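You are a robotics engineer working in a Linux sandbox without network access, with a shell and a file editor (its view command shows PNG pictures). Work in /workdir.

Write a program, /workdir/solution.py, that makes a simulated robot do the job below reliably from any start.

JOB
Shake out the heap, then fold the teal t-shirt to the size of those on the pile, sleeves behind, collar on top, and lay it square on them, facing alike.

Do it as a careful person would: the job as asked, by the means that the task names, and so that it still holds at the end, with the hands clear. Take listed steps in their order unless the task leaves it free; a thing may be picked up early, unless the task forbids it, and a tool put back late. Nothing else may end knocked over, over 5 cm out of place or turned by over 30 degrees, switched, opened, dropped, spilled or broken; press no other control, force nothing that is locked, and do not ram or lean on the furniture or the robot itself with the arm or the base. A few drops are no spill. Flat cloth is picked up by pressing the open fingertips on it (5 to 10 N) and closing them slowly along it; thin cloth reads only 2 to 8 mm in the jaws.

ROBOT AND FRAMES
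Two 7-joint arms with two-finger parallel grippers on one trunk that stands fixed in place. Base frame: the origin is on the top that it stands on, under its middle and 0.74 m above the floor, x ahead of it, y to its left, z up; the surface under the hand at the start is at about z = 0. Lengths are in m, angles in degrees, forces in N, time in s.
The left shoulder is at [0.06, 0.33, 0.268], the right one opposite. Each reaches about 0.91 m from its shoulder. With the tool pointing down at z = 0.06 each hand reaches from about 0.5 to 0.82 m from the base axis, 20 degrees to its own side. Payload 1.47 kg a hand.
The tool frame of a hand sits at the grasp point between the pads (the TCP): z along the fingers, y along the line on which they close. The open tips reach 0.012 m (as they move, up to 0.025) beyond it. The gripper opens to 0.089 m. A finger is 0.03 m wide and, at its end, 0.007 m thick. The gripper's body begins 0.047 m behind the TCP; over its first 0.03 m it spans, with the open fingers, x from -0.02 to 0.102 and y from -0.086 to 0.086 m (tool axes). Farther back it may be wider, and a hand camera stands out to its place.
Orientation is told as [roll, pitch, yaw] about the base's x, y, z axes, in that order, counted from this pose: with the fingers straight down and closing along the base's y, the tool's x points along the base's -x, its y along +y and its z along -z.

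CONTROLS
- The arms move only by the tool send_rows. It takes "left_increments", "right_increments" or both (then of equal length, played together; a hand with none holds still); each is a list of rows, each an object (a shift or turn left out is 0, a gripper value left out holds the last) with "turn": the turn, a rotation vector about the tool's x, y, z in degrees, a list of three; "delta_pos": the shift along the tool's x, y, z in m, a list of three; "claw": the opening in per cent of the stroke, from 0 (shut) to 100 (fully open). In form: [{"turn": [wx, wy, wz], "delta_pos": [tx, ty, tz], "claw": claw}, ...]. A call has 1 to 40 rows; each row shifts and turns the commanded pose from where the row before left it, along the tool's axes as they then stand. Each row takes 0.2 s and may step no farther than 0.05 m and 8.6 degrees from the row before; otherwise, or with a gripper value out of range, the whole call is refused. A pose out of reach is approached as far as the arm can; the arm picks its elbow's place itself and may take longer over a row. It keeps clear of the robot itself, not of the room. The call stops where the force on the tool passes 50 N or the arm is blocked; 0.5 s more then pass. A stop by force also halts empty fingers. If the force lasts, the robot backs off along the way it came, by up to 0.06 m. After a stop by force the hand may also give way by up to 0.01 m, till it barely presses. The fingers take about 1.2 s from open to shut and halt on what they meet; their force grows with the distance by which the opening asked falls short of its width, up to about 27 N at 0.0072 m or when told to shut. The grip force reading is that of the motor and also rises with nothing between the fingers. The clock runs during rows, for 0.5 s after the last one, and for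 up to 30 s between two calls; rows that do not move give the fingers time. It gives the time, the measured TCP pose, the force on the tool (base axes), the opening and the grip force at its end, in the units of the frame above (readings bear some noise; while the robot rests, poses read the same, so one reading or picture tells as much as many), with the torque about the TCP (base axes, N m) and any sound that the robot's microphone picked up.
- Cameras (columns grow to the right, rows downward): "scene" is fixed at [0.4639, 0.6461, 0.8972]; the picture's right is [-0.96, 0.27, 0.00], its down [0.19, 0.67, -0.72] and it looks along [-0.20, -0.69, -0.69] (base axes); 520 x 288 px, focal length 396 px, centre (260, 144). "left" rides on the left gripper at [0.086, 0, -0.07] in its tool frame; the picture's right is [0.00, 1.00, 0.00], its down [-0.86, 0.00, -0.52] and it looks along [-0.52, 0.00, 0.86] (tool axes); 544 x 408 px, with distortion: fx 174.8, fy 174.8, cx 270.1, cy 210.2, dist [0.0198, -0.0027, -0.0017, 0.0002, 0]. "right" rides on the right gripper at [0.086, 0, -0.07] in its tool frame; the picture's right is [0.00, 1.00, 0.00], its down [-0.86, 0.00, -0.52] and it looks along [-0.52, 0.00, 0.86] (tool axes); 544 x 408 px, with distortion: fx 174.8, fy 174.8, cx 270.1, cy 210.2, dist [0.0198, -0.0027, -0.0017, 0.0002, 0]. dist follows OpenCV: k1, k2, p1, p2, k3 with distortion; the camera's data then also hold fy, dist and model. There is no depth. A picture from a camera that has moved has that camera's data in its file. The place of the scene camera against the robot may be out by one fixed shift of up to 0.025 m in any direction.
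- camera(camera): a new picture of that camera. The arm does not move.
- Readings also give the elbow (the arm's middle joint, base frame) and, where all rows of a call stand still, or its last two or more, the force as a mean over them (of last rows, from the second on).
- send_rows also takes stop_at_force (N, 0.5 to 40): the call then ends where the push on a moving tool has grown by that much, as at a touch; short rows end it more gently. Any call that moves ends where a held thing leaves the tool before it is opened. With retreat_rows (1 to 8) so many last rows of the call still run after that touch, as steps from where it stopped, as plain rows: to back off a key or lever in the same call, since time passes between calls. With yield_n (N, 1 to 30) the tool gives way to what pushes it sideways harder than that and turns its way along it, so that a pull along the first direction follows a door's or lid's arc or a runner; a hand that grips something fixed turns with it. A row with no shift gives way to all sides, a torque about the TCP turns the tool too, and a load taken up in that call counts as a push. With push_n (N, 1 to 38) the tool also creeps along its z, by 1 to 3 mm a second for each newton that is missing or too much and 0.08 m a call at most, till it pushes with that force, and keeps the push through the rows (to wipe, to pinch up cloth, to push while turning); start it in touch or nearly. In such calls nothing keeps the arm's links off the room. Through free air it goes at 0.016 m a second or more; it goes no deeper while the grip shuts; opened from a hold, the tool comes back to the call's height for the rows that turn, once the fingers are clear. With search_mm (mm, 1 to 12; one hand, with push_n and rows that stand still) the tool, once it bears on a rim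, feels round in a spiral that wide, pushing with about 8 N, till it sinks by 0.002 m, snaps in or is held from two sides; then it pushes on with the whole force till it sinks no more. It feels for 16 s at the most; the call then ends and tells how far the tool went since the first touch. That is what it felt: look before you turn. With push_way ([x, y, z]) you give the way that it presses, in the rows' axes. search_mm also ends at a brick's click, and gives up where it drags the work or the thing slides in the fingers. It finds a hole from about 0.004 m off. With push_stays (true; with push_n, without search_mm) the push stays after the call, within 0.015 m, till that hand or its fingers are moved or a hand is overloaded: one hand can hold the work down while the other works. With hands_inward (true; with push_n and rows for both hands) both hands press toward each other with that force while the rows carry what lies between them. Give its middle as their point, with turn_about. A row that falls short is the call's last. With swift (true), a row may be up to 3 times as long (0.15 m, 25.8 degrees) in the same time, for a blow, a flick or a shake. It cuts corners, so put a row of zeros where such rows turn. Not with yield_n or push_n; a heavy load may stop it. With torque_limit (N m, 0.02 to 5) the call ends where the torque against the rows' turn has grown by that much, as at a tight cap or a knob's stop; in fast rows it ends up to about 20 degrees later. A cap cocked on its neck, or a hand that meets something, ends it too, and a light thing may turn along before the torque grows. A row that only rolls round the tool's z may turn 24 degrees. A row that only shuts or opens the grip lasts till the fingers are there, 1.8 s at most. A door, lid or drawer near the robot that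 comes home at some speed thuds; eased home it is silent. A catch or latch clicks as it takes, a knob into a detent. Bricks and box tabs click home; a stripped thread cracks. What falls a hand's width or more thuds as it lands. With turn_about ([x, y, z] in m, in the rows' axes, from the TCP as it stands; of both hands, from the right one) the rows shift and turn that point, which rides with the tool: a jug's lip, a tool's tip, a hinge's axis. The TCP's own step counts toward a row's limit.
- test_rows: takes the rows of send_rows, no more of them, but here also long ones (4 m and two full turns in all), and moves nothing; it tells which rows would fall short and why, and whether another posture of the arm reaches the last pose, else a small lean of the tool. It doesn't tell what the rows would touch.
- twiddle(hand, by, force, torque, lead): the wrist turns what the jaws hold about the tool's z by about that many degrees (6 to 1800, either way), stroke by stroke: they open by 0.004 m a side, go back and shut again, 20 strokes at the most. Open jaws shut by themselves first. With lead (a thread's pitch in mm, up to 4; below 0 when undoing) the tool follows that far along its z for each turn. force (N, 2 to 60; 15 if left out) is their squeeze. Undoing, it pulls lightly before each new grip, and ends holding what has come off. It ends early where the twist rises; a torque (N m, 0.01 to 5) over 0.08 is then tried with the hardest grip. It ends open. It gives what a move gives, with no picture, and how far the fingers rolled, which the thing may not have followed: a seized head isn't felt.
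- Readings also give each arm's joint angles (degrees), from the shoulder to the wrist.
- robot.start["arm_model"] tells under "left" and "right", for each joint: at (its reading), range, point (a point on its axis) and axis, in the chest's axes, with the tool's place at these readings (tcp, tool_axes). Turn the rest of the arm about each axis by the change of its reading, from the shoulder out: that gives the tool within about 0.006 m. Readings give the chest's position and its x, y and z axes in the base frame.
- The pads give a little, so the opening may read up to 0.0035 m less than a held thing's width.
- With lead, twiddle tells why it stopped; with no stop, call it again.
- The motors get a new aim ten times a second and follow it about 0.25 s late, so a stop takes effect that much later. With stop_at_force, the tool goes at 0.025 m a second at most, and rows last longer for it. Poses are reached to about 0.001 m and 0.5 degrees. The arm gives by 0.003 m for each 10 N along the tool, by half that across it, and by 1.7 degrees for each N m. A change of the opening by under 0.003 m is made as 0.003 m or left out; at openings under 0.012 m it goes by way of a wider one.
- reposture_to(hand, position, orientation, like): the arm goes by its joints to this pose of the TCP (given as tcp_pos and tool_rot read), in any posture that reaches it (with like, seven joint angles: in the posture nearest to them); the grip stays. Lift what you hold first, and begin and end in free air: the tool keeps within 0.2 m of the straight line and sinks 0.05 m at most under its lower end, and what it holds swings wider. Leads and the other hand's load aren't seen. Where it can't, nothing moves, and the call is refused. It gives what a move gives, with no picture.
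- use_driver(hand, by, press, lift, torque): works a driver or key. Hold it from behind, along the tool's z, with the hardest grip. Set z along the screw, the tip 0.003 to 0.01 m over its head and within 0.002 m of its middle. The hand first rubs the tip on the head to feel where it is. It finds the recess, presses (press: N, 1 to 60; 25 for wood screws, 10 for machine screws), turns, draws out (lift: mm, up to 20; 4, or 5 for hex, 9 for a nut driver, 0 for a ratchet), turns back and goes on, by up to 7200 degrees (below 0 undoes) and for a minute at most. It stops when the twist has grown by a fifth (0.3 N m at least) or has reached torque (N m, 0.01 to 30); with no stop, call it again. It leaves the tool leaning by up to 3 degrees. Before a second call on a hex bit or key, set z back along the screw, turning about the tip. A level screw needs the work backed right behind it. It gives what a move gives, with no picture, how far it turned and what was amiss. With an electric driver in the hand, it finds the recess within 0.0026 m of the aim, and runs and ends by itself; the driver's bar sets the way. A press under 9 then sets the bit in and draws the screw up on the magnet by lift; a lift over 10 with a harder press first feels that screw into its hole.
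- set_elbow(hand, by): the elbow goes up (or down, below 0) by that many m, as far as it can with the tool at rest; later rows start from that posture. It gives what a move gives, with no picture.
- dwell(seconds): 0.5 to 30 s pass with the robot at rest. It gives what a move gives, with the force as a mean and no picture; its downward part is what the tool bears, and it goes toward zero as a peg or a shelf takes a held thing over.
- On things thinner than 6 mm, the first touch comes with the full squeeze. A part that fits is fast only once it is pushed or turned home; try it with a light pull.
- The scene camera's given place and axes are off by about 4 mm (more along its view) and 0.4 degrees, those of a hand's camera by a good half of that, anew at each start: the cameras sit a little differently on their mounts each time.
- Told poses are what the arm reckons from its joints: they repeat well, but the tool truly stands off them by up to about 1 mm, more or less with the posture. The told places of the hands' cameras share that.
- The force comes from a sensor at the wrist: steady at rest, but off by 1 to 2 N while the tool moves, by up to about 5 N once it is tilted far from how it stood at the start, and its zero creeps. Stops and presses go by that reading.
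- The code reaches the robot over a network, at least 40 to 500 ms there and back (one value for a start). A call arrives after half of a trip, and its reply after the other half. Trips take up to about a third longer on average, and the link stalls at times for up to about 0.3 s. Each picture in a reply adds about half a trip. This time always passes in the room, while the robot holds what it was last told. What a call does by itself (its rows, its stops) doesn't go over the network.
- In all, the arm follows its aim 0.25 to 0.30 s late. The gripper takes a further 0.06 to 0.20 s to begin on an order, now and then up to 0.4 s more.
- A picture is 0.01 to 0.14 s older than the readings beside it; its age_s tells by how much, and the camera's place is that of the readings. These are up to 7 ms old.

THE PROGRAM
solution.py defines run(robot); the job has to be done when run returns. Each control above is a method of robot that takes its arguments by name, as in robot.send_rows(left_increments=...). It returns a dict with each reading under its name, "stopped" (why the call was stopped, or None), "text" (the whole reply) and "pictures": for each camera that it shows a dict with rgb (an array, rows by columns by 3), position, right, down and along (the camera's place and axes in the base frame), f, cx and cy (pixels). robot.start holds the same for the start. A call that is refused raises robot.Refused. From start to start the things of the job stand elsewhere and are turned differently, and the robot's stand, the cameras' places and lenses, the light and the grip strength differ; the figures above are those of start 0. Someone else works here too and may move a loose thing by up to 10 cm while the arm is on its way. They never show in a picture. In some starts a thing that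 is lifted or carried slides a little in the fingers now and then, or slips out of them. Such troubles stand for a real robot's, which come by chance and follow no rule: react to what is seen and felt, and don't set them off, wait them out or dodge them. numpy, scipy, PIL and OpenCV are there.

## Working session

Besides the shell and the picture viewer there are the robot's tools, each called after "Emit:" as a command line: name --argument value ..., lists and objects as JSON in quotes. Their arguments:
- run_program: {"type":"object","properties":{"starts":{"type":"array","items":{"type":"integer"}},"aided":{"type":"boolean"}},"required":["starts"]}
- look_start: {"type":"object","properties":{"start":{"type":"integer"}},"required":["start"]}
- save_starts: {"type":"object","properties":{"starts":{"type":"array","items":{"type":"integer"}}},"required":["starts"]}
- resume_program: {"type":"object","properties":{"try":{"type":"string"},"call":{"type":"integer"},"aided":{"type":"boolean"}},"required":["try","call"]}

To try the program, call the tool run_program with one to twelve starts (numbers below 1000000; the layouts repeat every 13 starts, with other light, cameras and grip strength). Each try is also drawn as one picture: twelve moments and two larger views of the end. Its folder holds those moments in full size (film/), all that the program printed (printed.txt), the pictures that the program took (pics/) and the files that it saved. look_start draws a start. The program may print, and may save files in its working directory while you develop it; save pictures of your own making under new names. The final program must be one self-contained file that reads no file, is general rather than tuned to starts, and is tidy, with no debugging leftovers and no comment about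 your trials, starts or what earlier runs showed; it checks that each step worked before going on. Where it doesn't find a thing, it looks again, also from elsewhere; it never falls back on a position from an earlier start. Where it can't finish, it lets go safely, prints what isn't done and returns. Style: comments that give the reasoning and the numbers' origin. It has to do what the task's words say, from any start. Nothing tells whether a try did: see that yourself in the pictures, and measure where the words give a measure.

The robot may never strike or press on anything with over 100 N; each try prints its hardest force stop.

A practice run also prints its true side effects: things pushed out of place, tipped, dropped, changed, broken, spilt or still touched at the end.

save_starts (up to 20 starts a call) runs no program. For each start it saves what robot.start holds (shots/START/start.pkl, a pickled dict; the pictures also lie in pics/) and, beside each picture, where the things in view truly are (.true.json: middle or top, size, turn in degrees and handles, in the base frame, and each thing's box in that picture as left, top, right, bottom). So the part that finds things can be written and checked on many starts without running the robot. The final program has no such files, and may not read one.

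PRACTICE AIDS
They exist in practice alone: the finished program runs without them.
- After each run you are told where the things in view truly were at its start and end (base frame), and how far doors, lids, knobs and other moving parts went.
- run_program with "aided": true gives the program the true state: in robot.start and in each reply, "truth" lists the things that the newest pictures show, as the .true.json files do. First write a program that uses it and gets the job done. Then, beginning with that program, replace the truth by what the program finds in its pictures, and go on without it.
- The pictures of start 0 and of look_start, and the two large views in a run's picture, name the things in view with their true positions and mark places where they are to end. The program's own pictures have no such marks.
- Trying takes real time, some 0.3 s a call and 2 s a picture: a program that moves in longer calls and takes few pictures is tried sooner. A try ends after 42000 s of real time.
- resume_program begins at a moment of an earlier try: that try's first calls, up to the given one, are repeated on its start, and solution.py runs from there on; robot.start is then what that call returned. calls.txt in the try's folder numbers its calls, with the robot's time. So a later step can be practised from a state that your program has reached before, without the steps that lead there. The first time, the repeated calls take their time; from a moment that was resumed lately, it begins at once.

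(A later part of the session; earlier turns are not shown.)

```bash
cd /workdir/dev; export OMP_NUM_THREADS=1 OPENBLAS_NUM_THREADS=1; (V="hem_hands=1" python fake2.py 0 1 2 3 4 5 6 > /tmp/a.txt 2>&1 & V="hem_hands=1" python fake2.py 7 8 9 10 11 12 > /tmp/b.txt 2>&1; wait); cat /tmp/a.txt /tmp/b.txt | cut -c1-260
```

```text
0 ok t 169.0 rep 4 cpu 12 lift:24/7 lift:28/7 spre:18/11 layi:19/32 side:30/10 side:21/19 side:19/4 side:11/16 side:-23/154 side:25/20 side:20/19 side:20/8 hem:2/18 hem:8/7 carr:-1221/3303 carr:14/15
1 FAIL the arms have no room for a side t 93.8 rep 3 cpu 8 lift:21/9 lift:4/16 spre:24/6 layi:6/18 side:13/5 side:-671/2021 side:-7/120 side:-717/1940
  WHY -1.702 right wall[22] -0.035 at 19/29 d0.05 r0.27 z0.03 yaw-165 lean[35. 31.] q[56, 114, -27, -4, 0, 56, 66]
      right table[21] -0.132 at 19/29 d0.05 r0.27 z0.03 yaw-165 lean[35. 31.] q[56, 114, -27, -4, 0, 56, 66]
      right lim[3] -0.010 at 19/29 d0.05 r0.27 z0.03 yaw-165 lean[35. 31.] q[56, 114, -27, -4, 0, 56, 66]
      right elbow[0] -0.076 at 19/29 d0.05 r0.27 z0.03 yaw-165 lean[35. 31.] q[56, 114, -27, -4, 0, 56, 66]
      right other[13] -0.026 at 14/29 d0.06 r0.24 z0.09 yaw-158 lean[33. 13.] q[91, 61, -18, 44, -7, 51, 60]
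      right nimble[0] -0.013 at 19/29 d0.05 r0.27 z0.03 yaw-165 lean[35. 31.] q[56, 114, -27, -4, 0, 56, 66]
      right short[0] -3.807 at 17/29 d0.05 r
2 FAIL the arms have no room for the hem t 113.6 rep 1 cpu 10 lift:30/8 lift:27/14 spre:13/10 layi:20/25 side:26/11 side:10/15 side:5/9 side:7/20 side:-10/133 side:2/28 side:19/5 side:23/20 hem:-13/126 hem:-18/132
  WHY -0.018 right wall[24] 0.008 at 26/42 d0.05 r0.40 z0.09 yaw361 lean[12.  0.] q[32, 11, 11, 127, -17, 35, -125]
      right post[22] -0.018 at 40/42 d0.39 r0.40 z0.05 yaw351 lean[  3. -22.] q[67, 7, 18, 136, -8, 60, -80]
  WHY -0.018 right wall[24] 0.008 at 26/42 d0.05 r0.40 z0.09 yaw361 lean[12.  0.] q[32, 11, 11, 127, -17, 35, -125]
      right post[22] -0.018 at 40/42 d0.39 r0.40 z0.05 yaw351 lean[  3. -22.] q[67, 7, 18, 136, -8, 60, -80]
3 FAIL the arms have no room for a side t 116.2 rep 3 cpu 8 lift:25/15 lift:8/19 spre:9/16 layi:12/26 side:28/13 side:18/12 side:30/12 side:13/5 side:30/18 side:20/8 side:0/122 side:2/107
  WHY -0.007 left wall[22] 0.004 at 10/34 d0.10 r0.35 z0.18 yaw-180 lean[4. 1.] q[71, -19, -34, 137, -17, 57, 47]
      left shelf[7] 0.004 at 13/34 d0.10 r0.40 z0.17 yaw-214 lean[6. 1.] q[80, -9, -39, 132, -13, 52, 14]
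      arms -0.007 at 4/34
  WHY -0.032 left wall[24] -0.005 at 23/32 d0.06 r0.60 z0.09 yaw-329 lean[0. 0.] q[55, 36, -11, 87, 7, 58, -107]
      arms -0.032 at 7/32
4 FAIL the pile was not found t 147.8 rep 2 cpu 10 lift:21/9 lift:22/8 spre:10/12 layi:10/29 side:30/8 side:26/22 side:11/11 side:6/20 side:13/15 side:13/19 side:30/5 side:23/9 hem:-1/124 hem:4/17
  WHY -0.002 right shelf[7] 0.006 at 6/26 d0.10 r0.42 z0.14 yaw325 lean[17.  2.] q[92, -20, -48, 145, -40, 41, -72]
      right post[21] 0.002 at 25/26 d0.37 r0.36 z0.03 yaw342 lean[  6. -26.] q[79, 19, 6, 123, -10, 64, -70]
      right nimble[0] -0.005 at 16/26 d0.15 r0.36 z0.09 yaw360 lean[11. 18.] q[82, -8, -35, 154, -2, 12, -132]
      arms -0.002 at 20/26
  WHY -0.004 right shelf[7] 0.007 at 7/29 d0.11 r0.42 z0.14 yaw307 lean[12.  0.] q[84, -17, -39, 143, -28, 44, -63]
      right post[21] 0.002 at 28/29 d0.37 r0.36 z0.03 yaw342 lean[  6. -26.] q[67, 20, 19, 123, -15, 65, -66]
      right nimble[0] -0.005 at 21/29 d0.20 r0.36 z0.11 yaw362 lean[ 8. 25.] q[77, -16, -23, 161, 12, 10, -140]
5 FAIL the pile was not found t 7.2 rep 1 cpu 2 
  WHY -0.008 right side[4] -0.007 at 29/32 d0.29 r0.78 z0.25 yaw-271 lean[ -3. -13.] q[23, -18, 35, 122, 6, 86, 146]
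  WHY -0.008 right side[4] -0.007 at 29/32 d0.29 r0.78 z0.25 yaw-271 lean[ -3. -13.] q[23, -18, 35, 122, 6, 86, 146]
6 ok t 167.2 rep 3 cpu 10 lift:10/13 lift:13/14 spre:10/12 layi:11/23 side:29/11 side:25/8 side:11/16 side:30/5 side:27/21 side:20/8 side:10/22 side:17/12 hem:6/14 hem:1/116 carr:-57/480 carr:18/10
7 FAIL the pile was not found t 17.0 rep 0 cpu 1 

8 FAIL the arms have no room for the hem t 117.8 rep 2 cpu 10 lift:25/7 lift:25/10 spre:8/9 spre:9/8 layi:25/24 side:24/10 side:12/8 side:25/5 side:23/5 side:9/6 side:20/11 side:16/15 side:14/12 hem:2/120 hem:1/109
  WHY -0.003 right post[22] -0.003 at 25/28 d0.38 r0.44 z0.07 yaw-8 lean[ 13. -24.] q[10, 40, 82, 126, -48, 85, -52]
  WHY -0.009 right post[22] -0.009 at 25/28 d0.38 r0.44 z0.07 yaw-8 lean[ 20. -24.] q[15, 41, 81, 127, -52, 89, -46]
9 ok t 158.2 rep 3 cpu 15 lift:25/10 lift:22/16 spre:4/15 spre:4/16 spre:2/16 layi:16/32 side:12/12 side:20/7 side:11/10 side:16/18 side:-31/163 side:10/18 side:17/6 side:10/14 hem:3/15 hem:4/15 carr:7/25 carr:-47/272
10 ok t 161.4 rep 3 cpu 11 lift:9/18 lift:19/14 spre:10/13 layi:14/21 side:6/17 side:-7/123 side:13/15 side:9/16 side:13/6 side:16/21 side:3/25 side:2/11 hem:5/20 hem:2/118 carr:-35/405 carr:21/6
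11 FAIL the arms have no room for a side t 96.6 rep 3 cpu 11 lift:8/15 lift:28/14 lift:24/8 spre:23/11 layi:21/21 side:26/6 side:10/21 side:0/107 side:1/130
  WHY -0.046 right wall[12] -0.027 at 13/19 d0.05 r0.18 z0.02 yaw5 lean[0. 0.] q[28, 40, 23, 95, -19, 49, -125]
      right shelf[7] -0.005 at 6/19 d0.08 r0.29 z0.15 yaw-30 lean[1. 5.] q[20, 4, 23, 123, 2, 49, -108]
      arms -0.047 at 4/19
  WHY -0.039 right wall[12] -0.029 at 16/23 d0.05 r0.16 z0.01 yaw-10 lean[0. 0.] q[30, 45, 23, 88, -21, 51, -109]
      right shelf[7] -0.005 at 9/23 d0.06 r0.35 z0.13 yaw-48 lean[0. 2.] q[16, 1, 21, 128, 1, 50, -96]
      arms -0.039 at 6/23
12 FAIL the pile was not found t 11.0 rep 0 cpu 1 
```

```bash
cd /workdir; ls dev dev/src; wc -l dev/src/*.py
```

```text
dev:
big.py
build.sh
common.py
crop.py
dbg.py
e1.py
e2.py
e3.py
e4.py
e5.py
fake.py
fake2.py
lib0.py
m.png
m0.png
m1.png
m_left.png
m_right.png
m_scene.png
mont.py
o0.png
o1.png
o1.py
old
piles.pkl
rooms.pkl
src
st.py
start9.py
t1.py
t10.py
t11.py
t12.py
t2.py
t3.py
t4.py
t5.py
t6.py
t7.py
t8.py
t9.py
tf.py
tf2.py
viz.py
why.py

dev/src:
a_geometry.py
b_pictures.py
c_body.py
d_sight.py
e_steps.py
f_shirt.py
g_pile.py
h_job.py
  241 dev/src/a_geometry.py
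   92 dev/src/b_pictures.py
  339 dev/src/c_body.py
  121 dev/src/d_sight.py
   61 dev/src/e_steps.py
  120 dev/src/f_shirt.py
   60 dev/src/g_pile.py
  440 dev/src/h_job.py
 1474 total
```

```bash
cd /workdir/dev; cat src/a_geometry.py src/b_pictures.py
```

```text
import numpy as np
import cv2
from scipy import ndimage
from scipy.spatial.transform import Rotation

HANDS = ("left", "right")
OTHER = {"left": "right", "right": "left"}
TOOL_DOWN = np.diag([-1.0, 1.0, -1.0])   # tool axes at roll = pitch = yaw = 0
STROKE = 0.089                           # the gripper's full opening
READY = 0.04                             # the opening at which an empty hand is kept
TIP = 0.025                              # from the TCP to the tips of the shut fingers


class Failure(Exception):
    """A step that did not work; the text says which."""


def unit(v):
    v = np.asarray(v, float)
    return v / max(np.linalg.norm(v), 1e-12)


def heading(v):
    """Direction of a horizontal vector in degrees."""
    return float(np.degrees(np.arctan2(v[1], v[0])))


def direction(degrees):
    return np.array([np.cos(np.radians(degrees)), np.sin(np.radians(degrees))])


def above(xy, z):
    return np.array([xy[0], xy[1], z])


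def across(v):
    """A horizontal vector turned a quarter turn to the left."""
    return np.array([-v[1], v[0]])


def wrap(degrees):
    return (degrees + 180.0) % 360.0 - 180.0


def pose(xy, z, yaw=0.0, lean=(0.0, 0.0)):
    """A hand's pose as six numbers that can be blended linearly.

    The place is that of the fingertips, from which held cloth hangs. yaw turns the tool about
    its own axis (0: the fingers close along y and the camera is on the -x side); lean then
    swings the fingers from straight down toward that horizontal direction, by its length in
    degrees."""
    return np.array([xy[0], xy[1], z, yaw, lean[0], lean[1]], float)


def pose_axes(poses):
    """Rotation matrices of an array of poses."""
    p = np.asarray(poses, float).reshape(-1, 6)
    zero = np.zeros(len(p))
    swing = Rotation.from_rotvec(np.stack([p[:, 5], -p[:, 4], zero], 1), degrees=True)
    twist = Rotation.from_rotvec(np.stack([zero, zero, p[:, 3]], 1), degrees=True)
    return ((swing * twist).as_matrix() @ TOOL_DOWN).reshape(np.shape(poses)[:-1] + (3, 3))


def pose_from(places, axes, near_yaw=0.0):
    """The poses that have these fingertip places and rotation matrices."""
    z = axes[..., 2]
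    level = np.linalg.norm(z[..., :2], axis=-1, keepdims=True)
    poses = np.concatenate([places, 0 * level, z[..., :2] / (level + 1e-12)
                            * np.degrees(np.arctan2(level, -z[..., 2:]))], -1)
    twist = pose_axes(poses).swapaxes(-1, -2) @ axes
    yaw = np.degrees(np.arctan2(twist[..., 0, 1], twist[..., 0, 0]))
    poses[..., 3] = near_yaw + wrap(yaw - near_yaw)
    return poses


def cross(a, b):
    """np.cross over the last axis, without its overhead."""
    return a[..., [1, 2, 0]] * b[..., [2, 0, 1]] - a[..., [2, 0, 1]] * b[..., [1, 2, 0]]


def from_segment(points, a, b):
    """Distances of points from the segment between a and b."""
    a, b = np.asarray(a, points.dtype), np.asarray(b, points.dtype)
    rel, along = points - a, b - a
    rel = rel - np.clip(rel @ along / (along @ along), 0, 1)[..., None] * along
    return np.sqrt(np.einsum("...i,...i", rel, rel))


class Arm:
    """Kinematics of one arm, from robot.start["arm_model"], for many postures at once."""

    # Balls that cover the hand with its fingers READY (x, y, z in the tool frame, and radius):
    # flange with plug, body, linkage, camera with its stalk, the box opposite, and the fingers.
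    HAND_BALLS = np.array([[0, 0.02, -0.160, 0.044], [0, -0.02, -0.160, 0.044],
                           [0, 0.02, -0.105, 0.038], [0, -0.02, -0.105, 0.038],
                           [0, 0.036, -0.055, 0.030], [0, -0.036, -0.055, 0.030],
                           [0.086, 0, -0.078, 0.024], [0.055, 0, -0.105, 0.018],
                           [-0.038, 0, -0.085, 0.026], [-0.038, 0, -0.115, 0.026],
                           [0, 0, 0, 0.020]])
    # Radii for shoulder (3), upper arm (2), elbow (2), forearm (4), wrist (3) and last motor (2).
    LINK_RADII = np.array([0.06, 0.055, 0.055, 0.058, 0.058, 0.062, 0.055, 0.052, 0.05, 0.05, 0.045,
                           0.045, 0.045, 0.048, 0.045, 0.045])
    RADII = np.concatenate([LINK_RADII, HAND_BALLS[:, 3]]).astype(np.float32)
    WRIST = len(LINK_RADII) - 3      # the balls from this one on move with the hand

    def __init__(self, model, chest):
        self.at = np.radians(model["at"])
        self.limits = np.radians(model["range"])
        self.points = np.array(model["point"]) + chest
        self.axes = np.array([unit(a) for a in model["axis"]])
        self.tool = Rotation.from_matrix(np.array(model["tool_axes"]).T).as_matrix()
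        self.tip = np.array(model["tcp"]) + chest + TIP * self.tool[:, 2]
        self.skew = np.array([np.cross(np.eye(3), a) for a in self.axes])
        self.skew2 = self.skew @ self.skew
        self.base = self.points[0, :2]

    def forward(self, q):
        """Fingertips, tool axes, joint points and joint axes for postures q (n by 7, radians)."""
        turn = (q - self.at)[:, :, None, None]
        spin = np.eye(3) + np.sin(turn) * self.skew + (1 - np.cos(turn)) * self.skew2
        links = np.empty_like(spin)
        links[:, 0] = spin[:, 0]
        for i in range(1, 7):
            links[:, i] = links[:, i - 1] @ spin[:, i]
        steps = np.diff(np.vstack([self.points, self.tip]), axis=0)
        chain = self.points[0] + np.cumsum((links @ steps[:, :, None])[..., 0], axis=1)
        points = np.concatenate([np.broadcast_to(self.points[0], (len(q), 1, 3)), chain[:, :6]], 1)
        return chain[:, 6], links[:, 6] @ self.tool, points, (links @ self.axes[:, :, None])[..., 0]

    def correction(self, q, places, axes):
        """The smallest joint step toward fingertip places and tool axes, by damped least
        squares, and the Jacobians it rests on."""
        tip, tool, points, joint_axes = self.forward(q)
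        twist = 0.5 * cross(tool.swapaxes(1, 2), axes.swapaxes(1, 2)).sum(1)
        error = np.concatenate([places - tip, twist], 1)
        jac = np.concatenate([cross(joint_axes, tip[:, None] - points), joint_axes], 2).swapaxes(1, 2)
        gram = jac @ jac.swapaxes(1, 2)
        step = jac.swapaxes(1, 2) @ np.linalg.solve(gram + 1e-4 * np.eye(6), error[..., None])
        return np.clip(step[..., 0], -0.5, 0.5), jac

    def follow(self, q, paths):
        """Postures along paths (n by steps by 6) from postures q, and how nimble each is.

        The robot's controller takes the smallest joint step for each row, so the same is done
        here. Nimbleness is about 0.1 in an easy posture and 0 in a singular one."""
        goals = pose_axes(paths)
        q = np.array(np.broadcast_to(q, (len(paths), 7)))
        postures, nimble = np.empty(paths.shape[:2] + (7,)), np.empty(paths.shape[:2])
        for k in range(paths.shape[1]):
            for _ in range(2):
                step, jac = self.correction(q, paths[:, k, :3], goals[:, k])
                q = q + step
            postures[:, k] = q
            nimble[:, k] = np.sqrt(np.abs(np.linalg.det(jac @ jac.swapaxes(1, 2))))
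        return postures, nimble

    def untwisting(self, q):
        """Postures that hold the tool still while the third joint goes back toward zero."""
        tip, tool, _, _ = self.forward(q[None])
        postures = [q]
        while abs(q[2]) > 0.06 and len(postures) < 40:
            free = np.linalg.svd(self.correction(q[None], tip, tool)[1][0])[2][-1]
            if abs(free[2]) < 0.1:
                break
            q = q - 0.12 * free * np.sign(free[2] * q[2])
            for _ in range(2):
                q = q + self.correction(q[None], tip, tool)[0][0]
            postures.append(q)
        return np.array(postures)

    def wound(self, q, now, goals, ahead):
        """The yaws of goals, wound by whole turns so that the last joint stays off its stop.

        From posture q at pose now, that joint makes up for the arm's swing about its base."""
        def swing(poses):
            rel = poses[..., :2] - self.base
            return np.degrees(np.arctan2(rel @ across(ahead), rel @ ahead))

        sense = np.sign(self.axes[6] @ self.tool[:, 2])
        middle = now[..., 3] + sense * np.degrees(q[..., 6]) + swing(goals) - swing(now)
        return middle + wrap(goals[..., 3] - middle)

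    def balls(self, q):
        """Centres of the balls (radii: RADII) that cover the arm in postures q (... by 7)."""
        tip, tool, p, axes = self.forward(np.reshape(q, (-1, 7)))
        tcp = tip - TIP * tool[:, :, 2]
        # The forearm lies on the fifth joint's axis, which passes beside the elbow.
        root = p[:, 4] + axes[:, 4] * ((p[:, 3] - p[:, 4]) * axes[:, 4]).sum(1, keepdims=True)
        upper, fore = p[:, 2] - p[:, 1], p[:, 4] - root
        # The housings of shoulder, elbow and wrist bulge along their joints' axes, to mirrored
        # sides on the two arms (whose first axes point up and down).
        side = axes * self.axes[0, 2]
        links = [p[:, 1], p[:, 1] + 0.06 * side[:, 1], p[:, 1] + 0.28 * upper + 0.05 * side[:, 1],
                 p[:, 1] + 0.5 * upper, p[:, 1] + 0.78 * upper - 0.02 * side[:, 3],
                 p[:, 3], p[:, 3] - 0.055 * side[:, 3]]
        links += [root + fore * t for t in (0.12, 0.35, 0.56, 0.78)]
        links += [root + 0.76 * fore - 0.055 * side[:, 5], p[:, 4] - 0.062 * side[:, 5], p[:, 4]]
        links += [tcp - tool[:, :, 2] * back for back in (0.255, 0.20)]
        hand = tcp[:, None] + self.HAND_BALLS[:, :3] @ tool.swapaxes(1, 2)
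        balls = np.concatenate([np.stack(links, 1), hand], 1).astype(np.float32)
        return balls.reshape(np.shape(q)[:-1] + (-1, 3))


class Room:
    """The table and what limits the arms around it.

    Table coordinates are (depth, run): the distance from the back edge and from the left end.
    The sizes were measured in the cameras' pictures; where the table stands is found anew."""

    LENGTH, DEPTH = 1.19, 0.60
    SHELF_DEPTH, SHELF_HEIGHT = 0.26, 0.64
    # The post between the arms (ends and radius): its foot, its bracket, and the rod that
    # leans backward.
    POST = [([0, 0, 0], [0, 0, 0.05], 0.052), ([0.04, 0, 0.12], [-0.04, 0, 0.12], 0.04),
            ([-0.004, 0, 0.12], [-0.2, 0, 0.9], 0.025)]

    def __init__(self, corner, angle):
        self.corner = np.asarray(corner, float)      # back left corner
        self.angle = angle
        self.ahead = direction(angle)                # toward the wall
        self.left = across(self.ahead)
        self.pile = None

    def place(self, depth, run):
        return self.corner - depth * self.ahead - run * self.left

    def depth(self, points):
        return (self.corner - np.asarray(points)[..., :2]) @ self.ahead

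    def run(self, points):
        return (self.corner - np.asarray(points)[..., :2]) @ self.left

    def clearance(self, balls, radii):
        """Distances of balls from the nearest of walls, shelf, post and pile."""
        depth, z = self.depth(balls), balls[..., 2]
        # The shelf's brackets slope down to 0.04 m below it at the wall.
        out, below = depth - self.SHELF_DEPTH, self.SHELF_HEIGHT - z - np.maximum(0.04 - 0.27 * depth, 0)
        shelf = np.where((out > 0) & (below > 0), np.hypot(out, below), np.maximum(out, below))
        post = [from_segment(balls, a, b) - radius for a, b, radius in self.POST]
        pile = [self.pile.distance(balls)] if self.pile else []
        return np.minimum.reduce([depth, self.LENGTH + 0.01 - self.run(balls), shelf] + post + pile) - radii


# ---------------------------------------------------------------- pictures

def project(picture, points):
    """Pixel columns and rows of points (base frame), and which of them lie in the picture."""
    rel = (points - picture["position"]).astype(np.float32)
    axes = np.array([picture["right"], picture["down"], picture["along"]], np.float32)
    x, y, z = np.moveaxis(rel @ axes.T, -1, 0)
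    ahead = z > 0.02
    x, y = x / np.maximum(z, 0.02), y / np.maximum(z, 0.02)
    # Far outside the picture the distortion polynomial would fold back, so r2 is capped.
    r2 = np.minimum(x * x + y * y, 5)
    if picture.get("dist") is not None:
        k1, k2, p1, p2, k3 = (float(k) for k in picture["dist"])
        scale = 1 + r2 * (k1 + r2 * (k2 + r2 * k3))
        x, y = (x * scale + 2 * p1 * x * y + p2 * (r2 + 2 * x * x),
                y * scale + 2 * p2 * x * y + p1 * (r2 + 2 * y * y))
    u = picture["f"] * x + picture["cx"]
    v = picture.get("fy", picture["f"]) * y + picture["cy"]
    rows, cols = picture["rgb"].shape[:2]
    return u, v, ahead & (u >= 0) & (u <= cols - 1) & (v >= 0) & (v <= rows - 1)


def own_gripper(picture, wide_open=False):
    """The pixels of a hand camera's picture that its own gripper covers, generously."""
    mask = np.zeros(picture["rgb"].shape[:2], np.uint8)
    # Outline of the right half, in focal lengths from the picture's centre.
    fingers = ([[0, 0.66], [0.44, 0.66], [0.32, 0.38], [0.36, 0.11], [0.56, 0.11], [0.84, 0.50]] if wide_open
               else [[0, 0.04], [0.31, 0.04], [0.62, 0.50]])
    half = np.array(fingers + [[1.7, 1.0], [1.7, 1.5], [0, 1.5]])
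    for side in (1, -1):
        outline = half * [side, 1] * picture["f"] + [picture["cx"], picture["cy"]]
        cv2.fillPoly(mask, [outline.astype(np.int32)], 1)
    return mask > 0


def sample(picture, image, points, hidden=None):
    """The values of image (same size as the picture) at points, and where they are valid."""
    u, v, seen = project(picture, points)
    u, v = u.astype(np.float32), v.astype(np.float32)
    if hidden is not None:
        seen &= cv2.remap(hidden.astype(np.uint8), u, v, cv2.INTER_NEAREST) == 0
    return cv2.remap(image, u, v, cv2.INTER_LINEAR), seen


def find_room(pictures):
    """The table's place from hand cameras' pictures: the dark joint between top and wall gives
    its back edge, and the steps in brightness at its two ends give the rest."""
    views = []
    for p in pictures:
        grey = cv2.GaussianBlur(p["rgb"].astype(np.float32).mean(2), (0, 0), 1.0)
        views.append((p, np.log(grey + 5), own_gripper(p, True) | (saturation(p["rgb"]) > 0.3)))

    def levels(angle, aheads, lefts):
        a, b = np.meshgrid(aheads, lefts, indexing="ij")
        xy = a[..., None] * direction(angle) + b[..., None] * across(direction(angle))
        points = np.dstack([xy, np.zeros_like(a)])
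        return [sample(p, grey, points, hidden) for p, grey, hidden in views]

    def joint(angle, aheads):
        total, count = 0, 0
        for grey, seen in levels(angle, aheads, np.arange(-0.9, 0.9, 0.02)):
            ridge = np.minimum(grey[:-10], grey[10:]) - grey[5:-5]
            ok = seen[:-10] & seen[10:] & seen[5:-5]
            total, count = total + (np.clip(ridge, 0, 0.3) * ok).sum(1), count + ok.sum(1)
        score = total / (count + 10)
        return score.max(), angle, aheads[5 + score.argmax()]

    aheads = np.arange(0.3, 0.8, 0.004)
    _, angle, _ = max(joint(a, aheads) for a in np.arange(-25, 25.1, 1.5))
    strength, angle, back = max(joint(a, aheads) for a in angle + np.arange(-1, 1.01, 0.25))
    if strength < 0.03:
        raise Failure("the table's back edge was not found")

    lefts = np.arange(-1.3, 1.3, 0.005)
    steps = np.zeros(len(lefts))
    for grey, seen in levels(angle, back - np.arange(0.02, 0.32, 0.01), lefts):
        ok = seen[:, 4:] & seen[:, :-4]
        step = (np.minimum(np.abs(grey[:, 4:] - grey[:, :-4]), 0.15) * ok).sum(0) / (ok.sum(0) + 5)
        steps[2:-2] = np.maximum(steps[2:-2], step)
    span = int(round(Room.LENGTH / 0.005))
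    both = ndimage.gaussian_filter1d(steps[span:] + steps[:-span], 1.5)
    # Both arms stand on the table, 0.33 m to either side.
    both[(lefts[span:] < 0.3) | (lefts[:-span] > -0.3)] = 0
    end = lefts[span + both.argmax()]
    return Room(back * direction(angle) + end * across(direction(angle)), angle)


def saturation(rgb):
    rgb = cv2.blur(rgb, (3, 3)).astype(np.float32)
    return (rgb.max(2) - rgb.min(2)) / (rgb.max(2) + 10)
```

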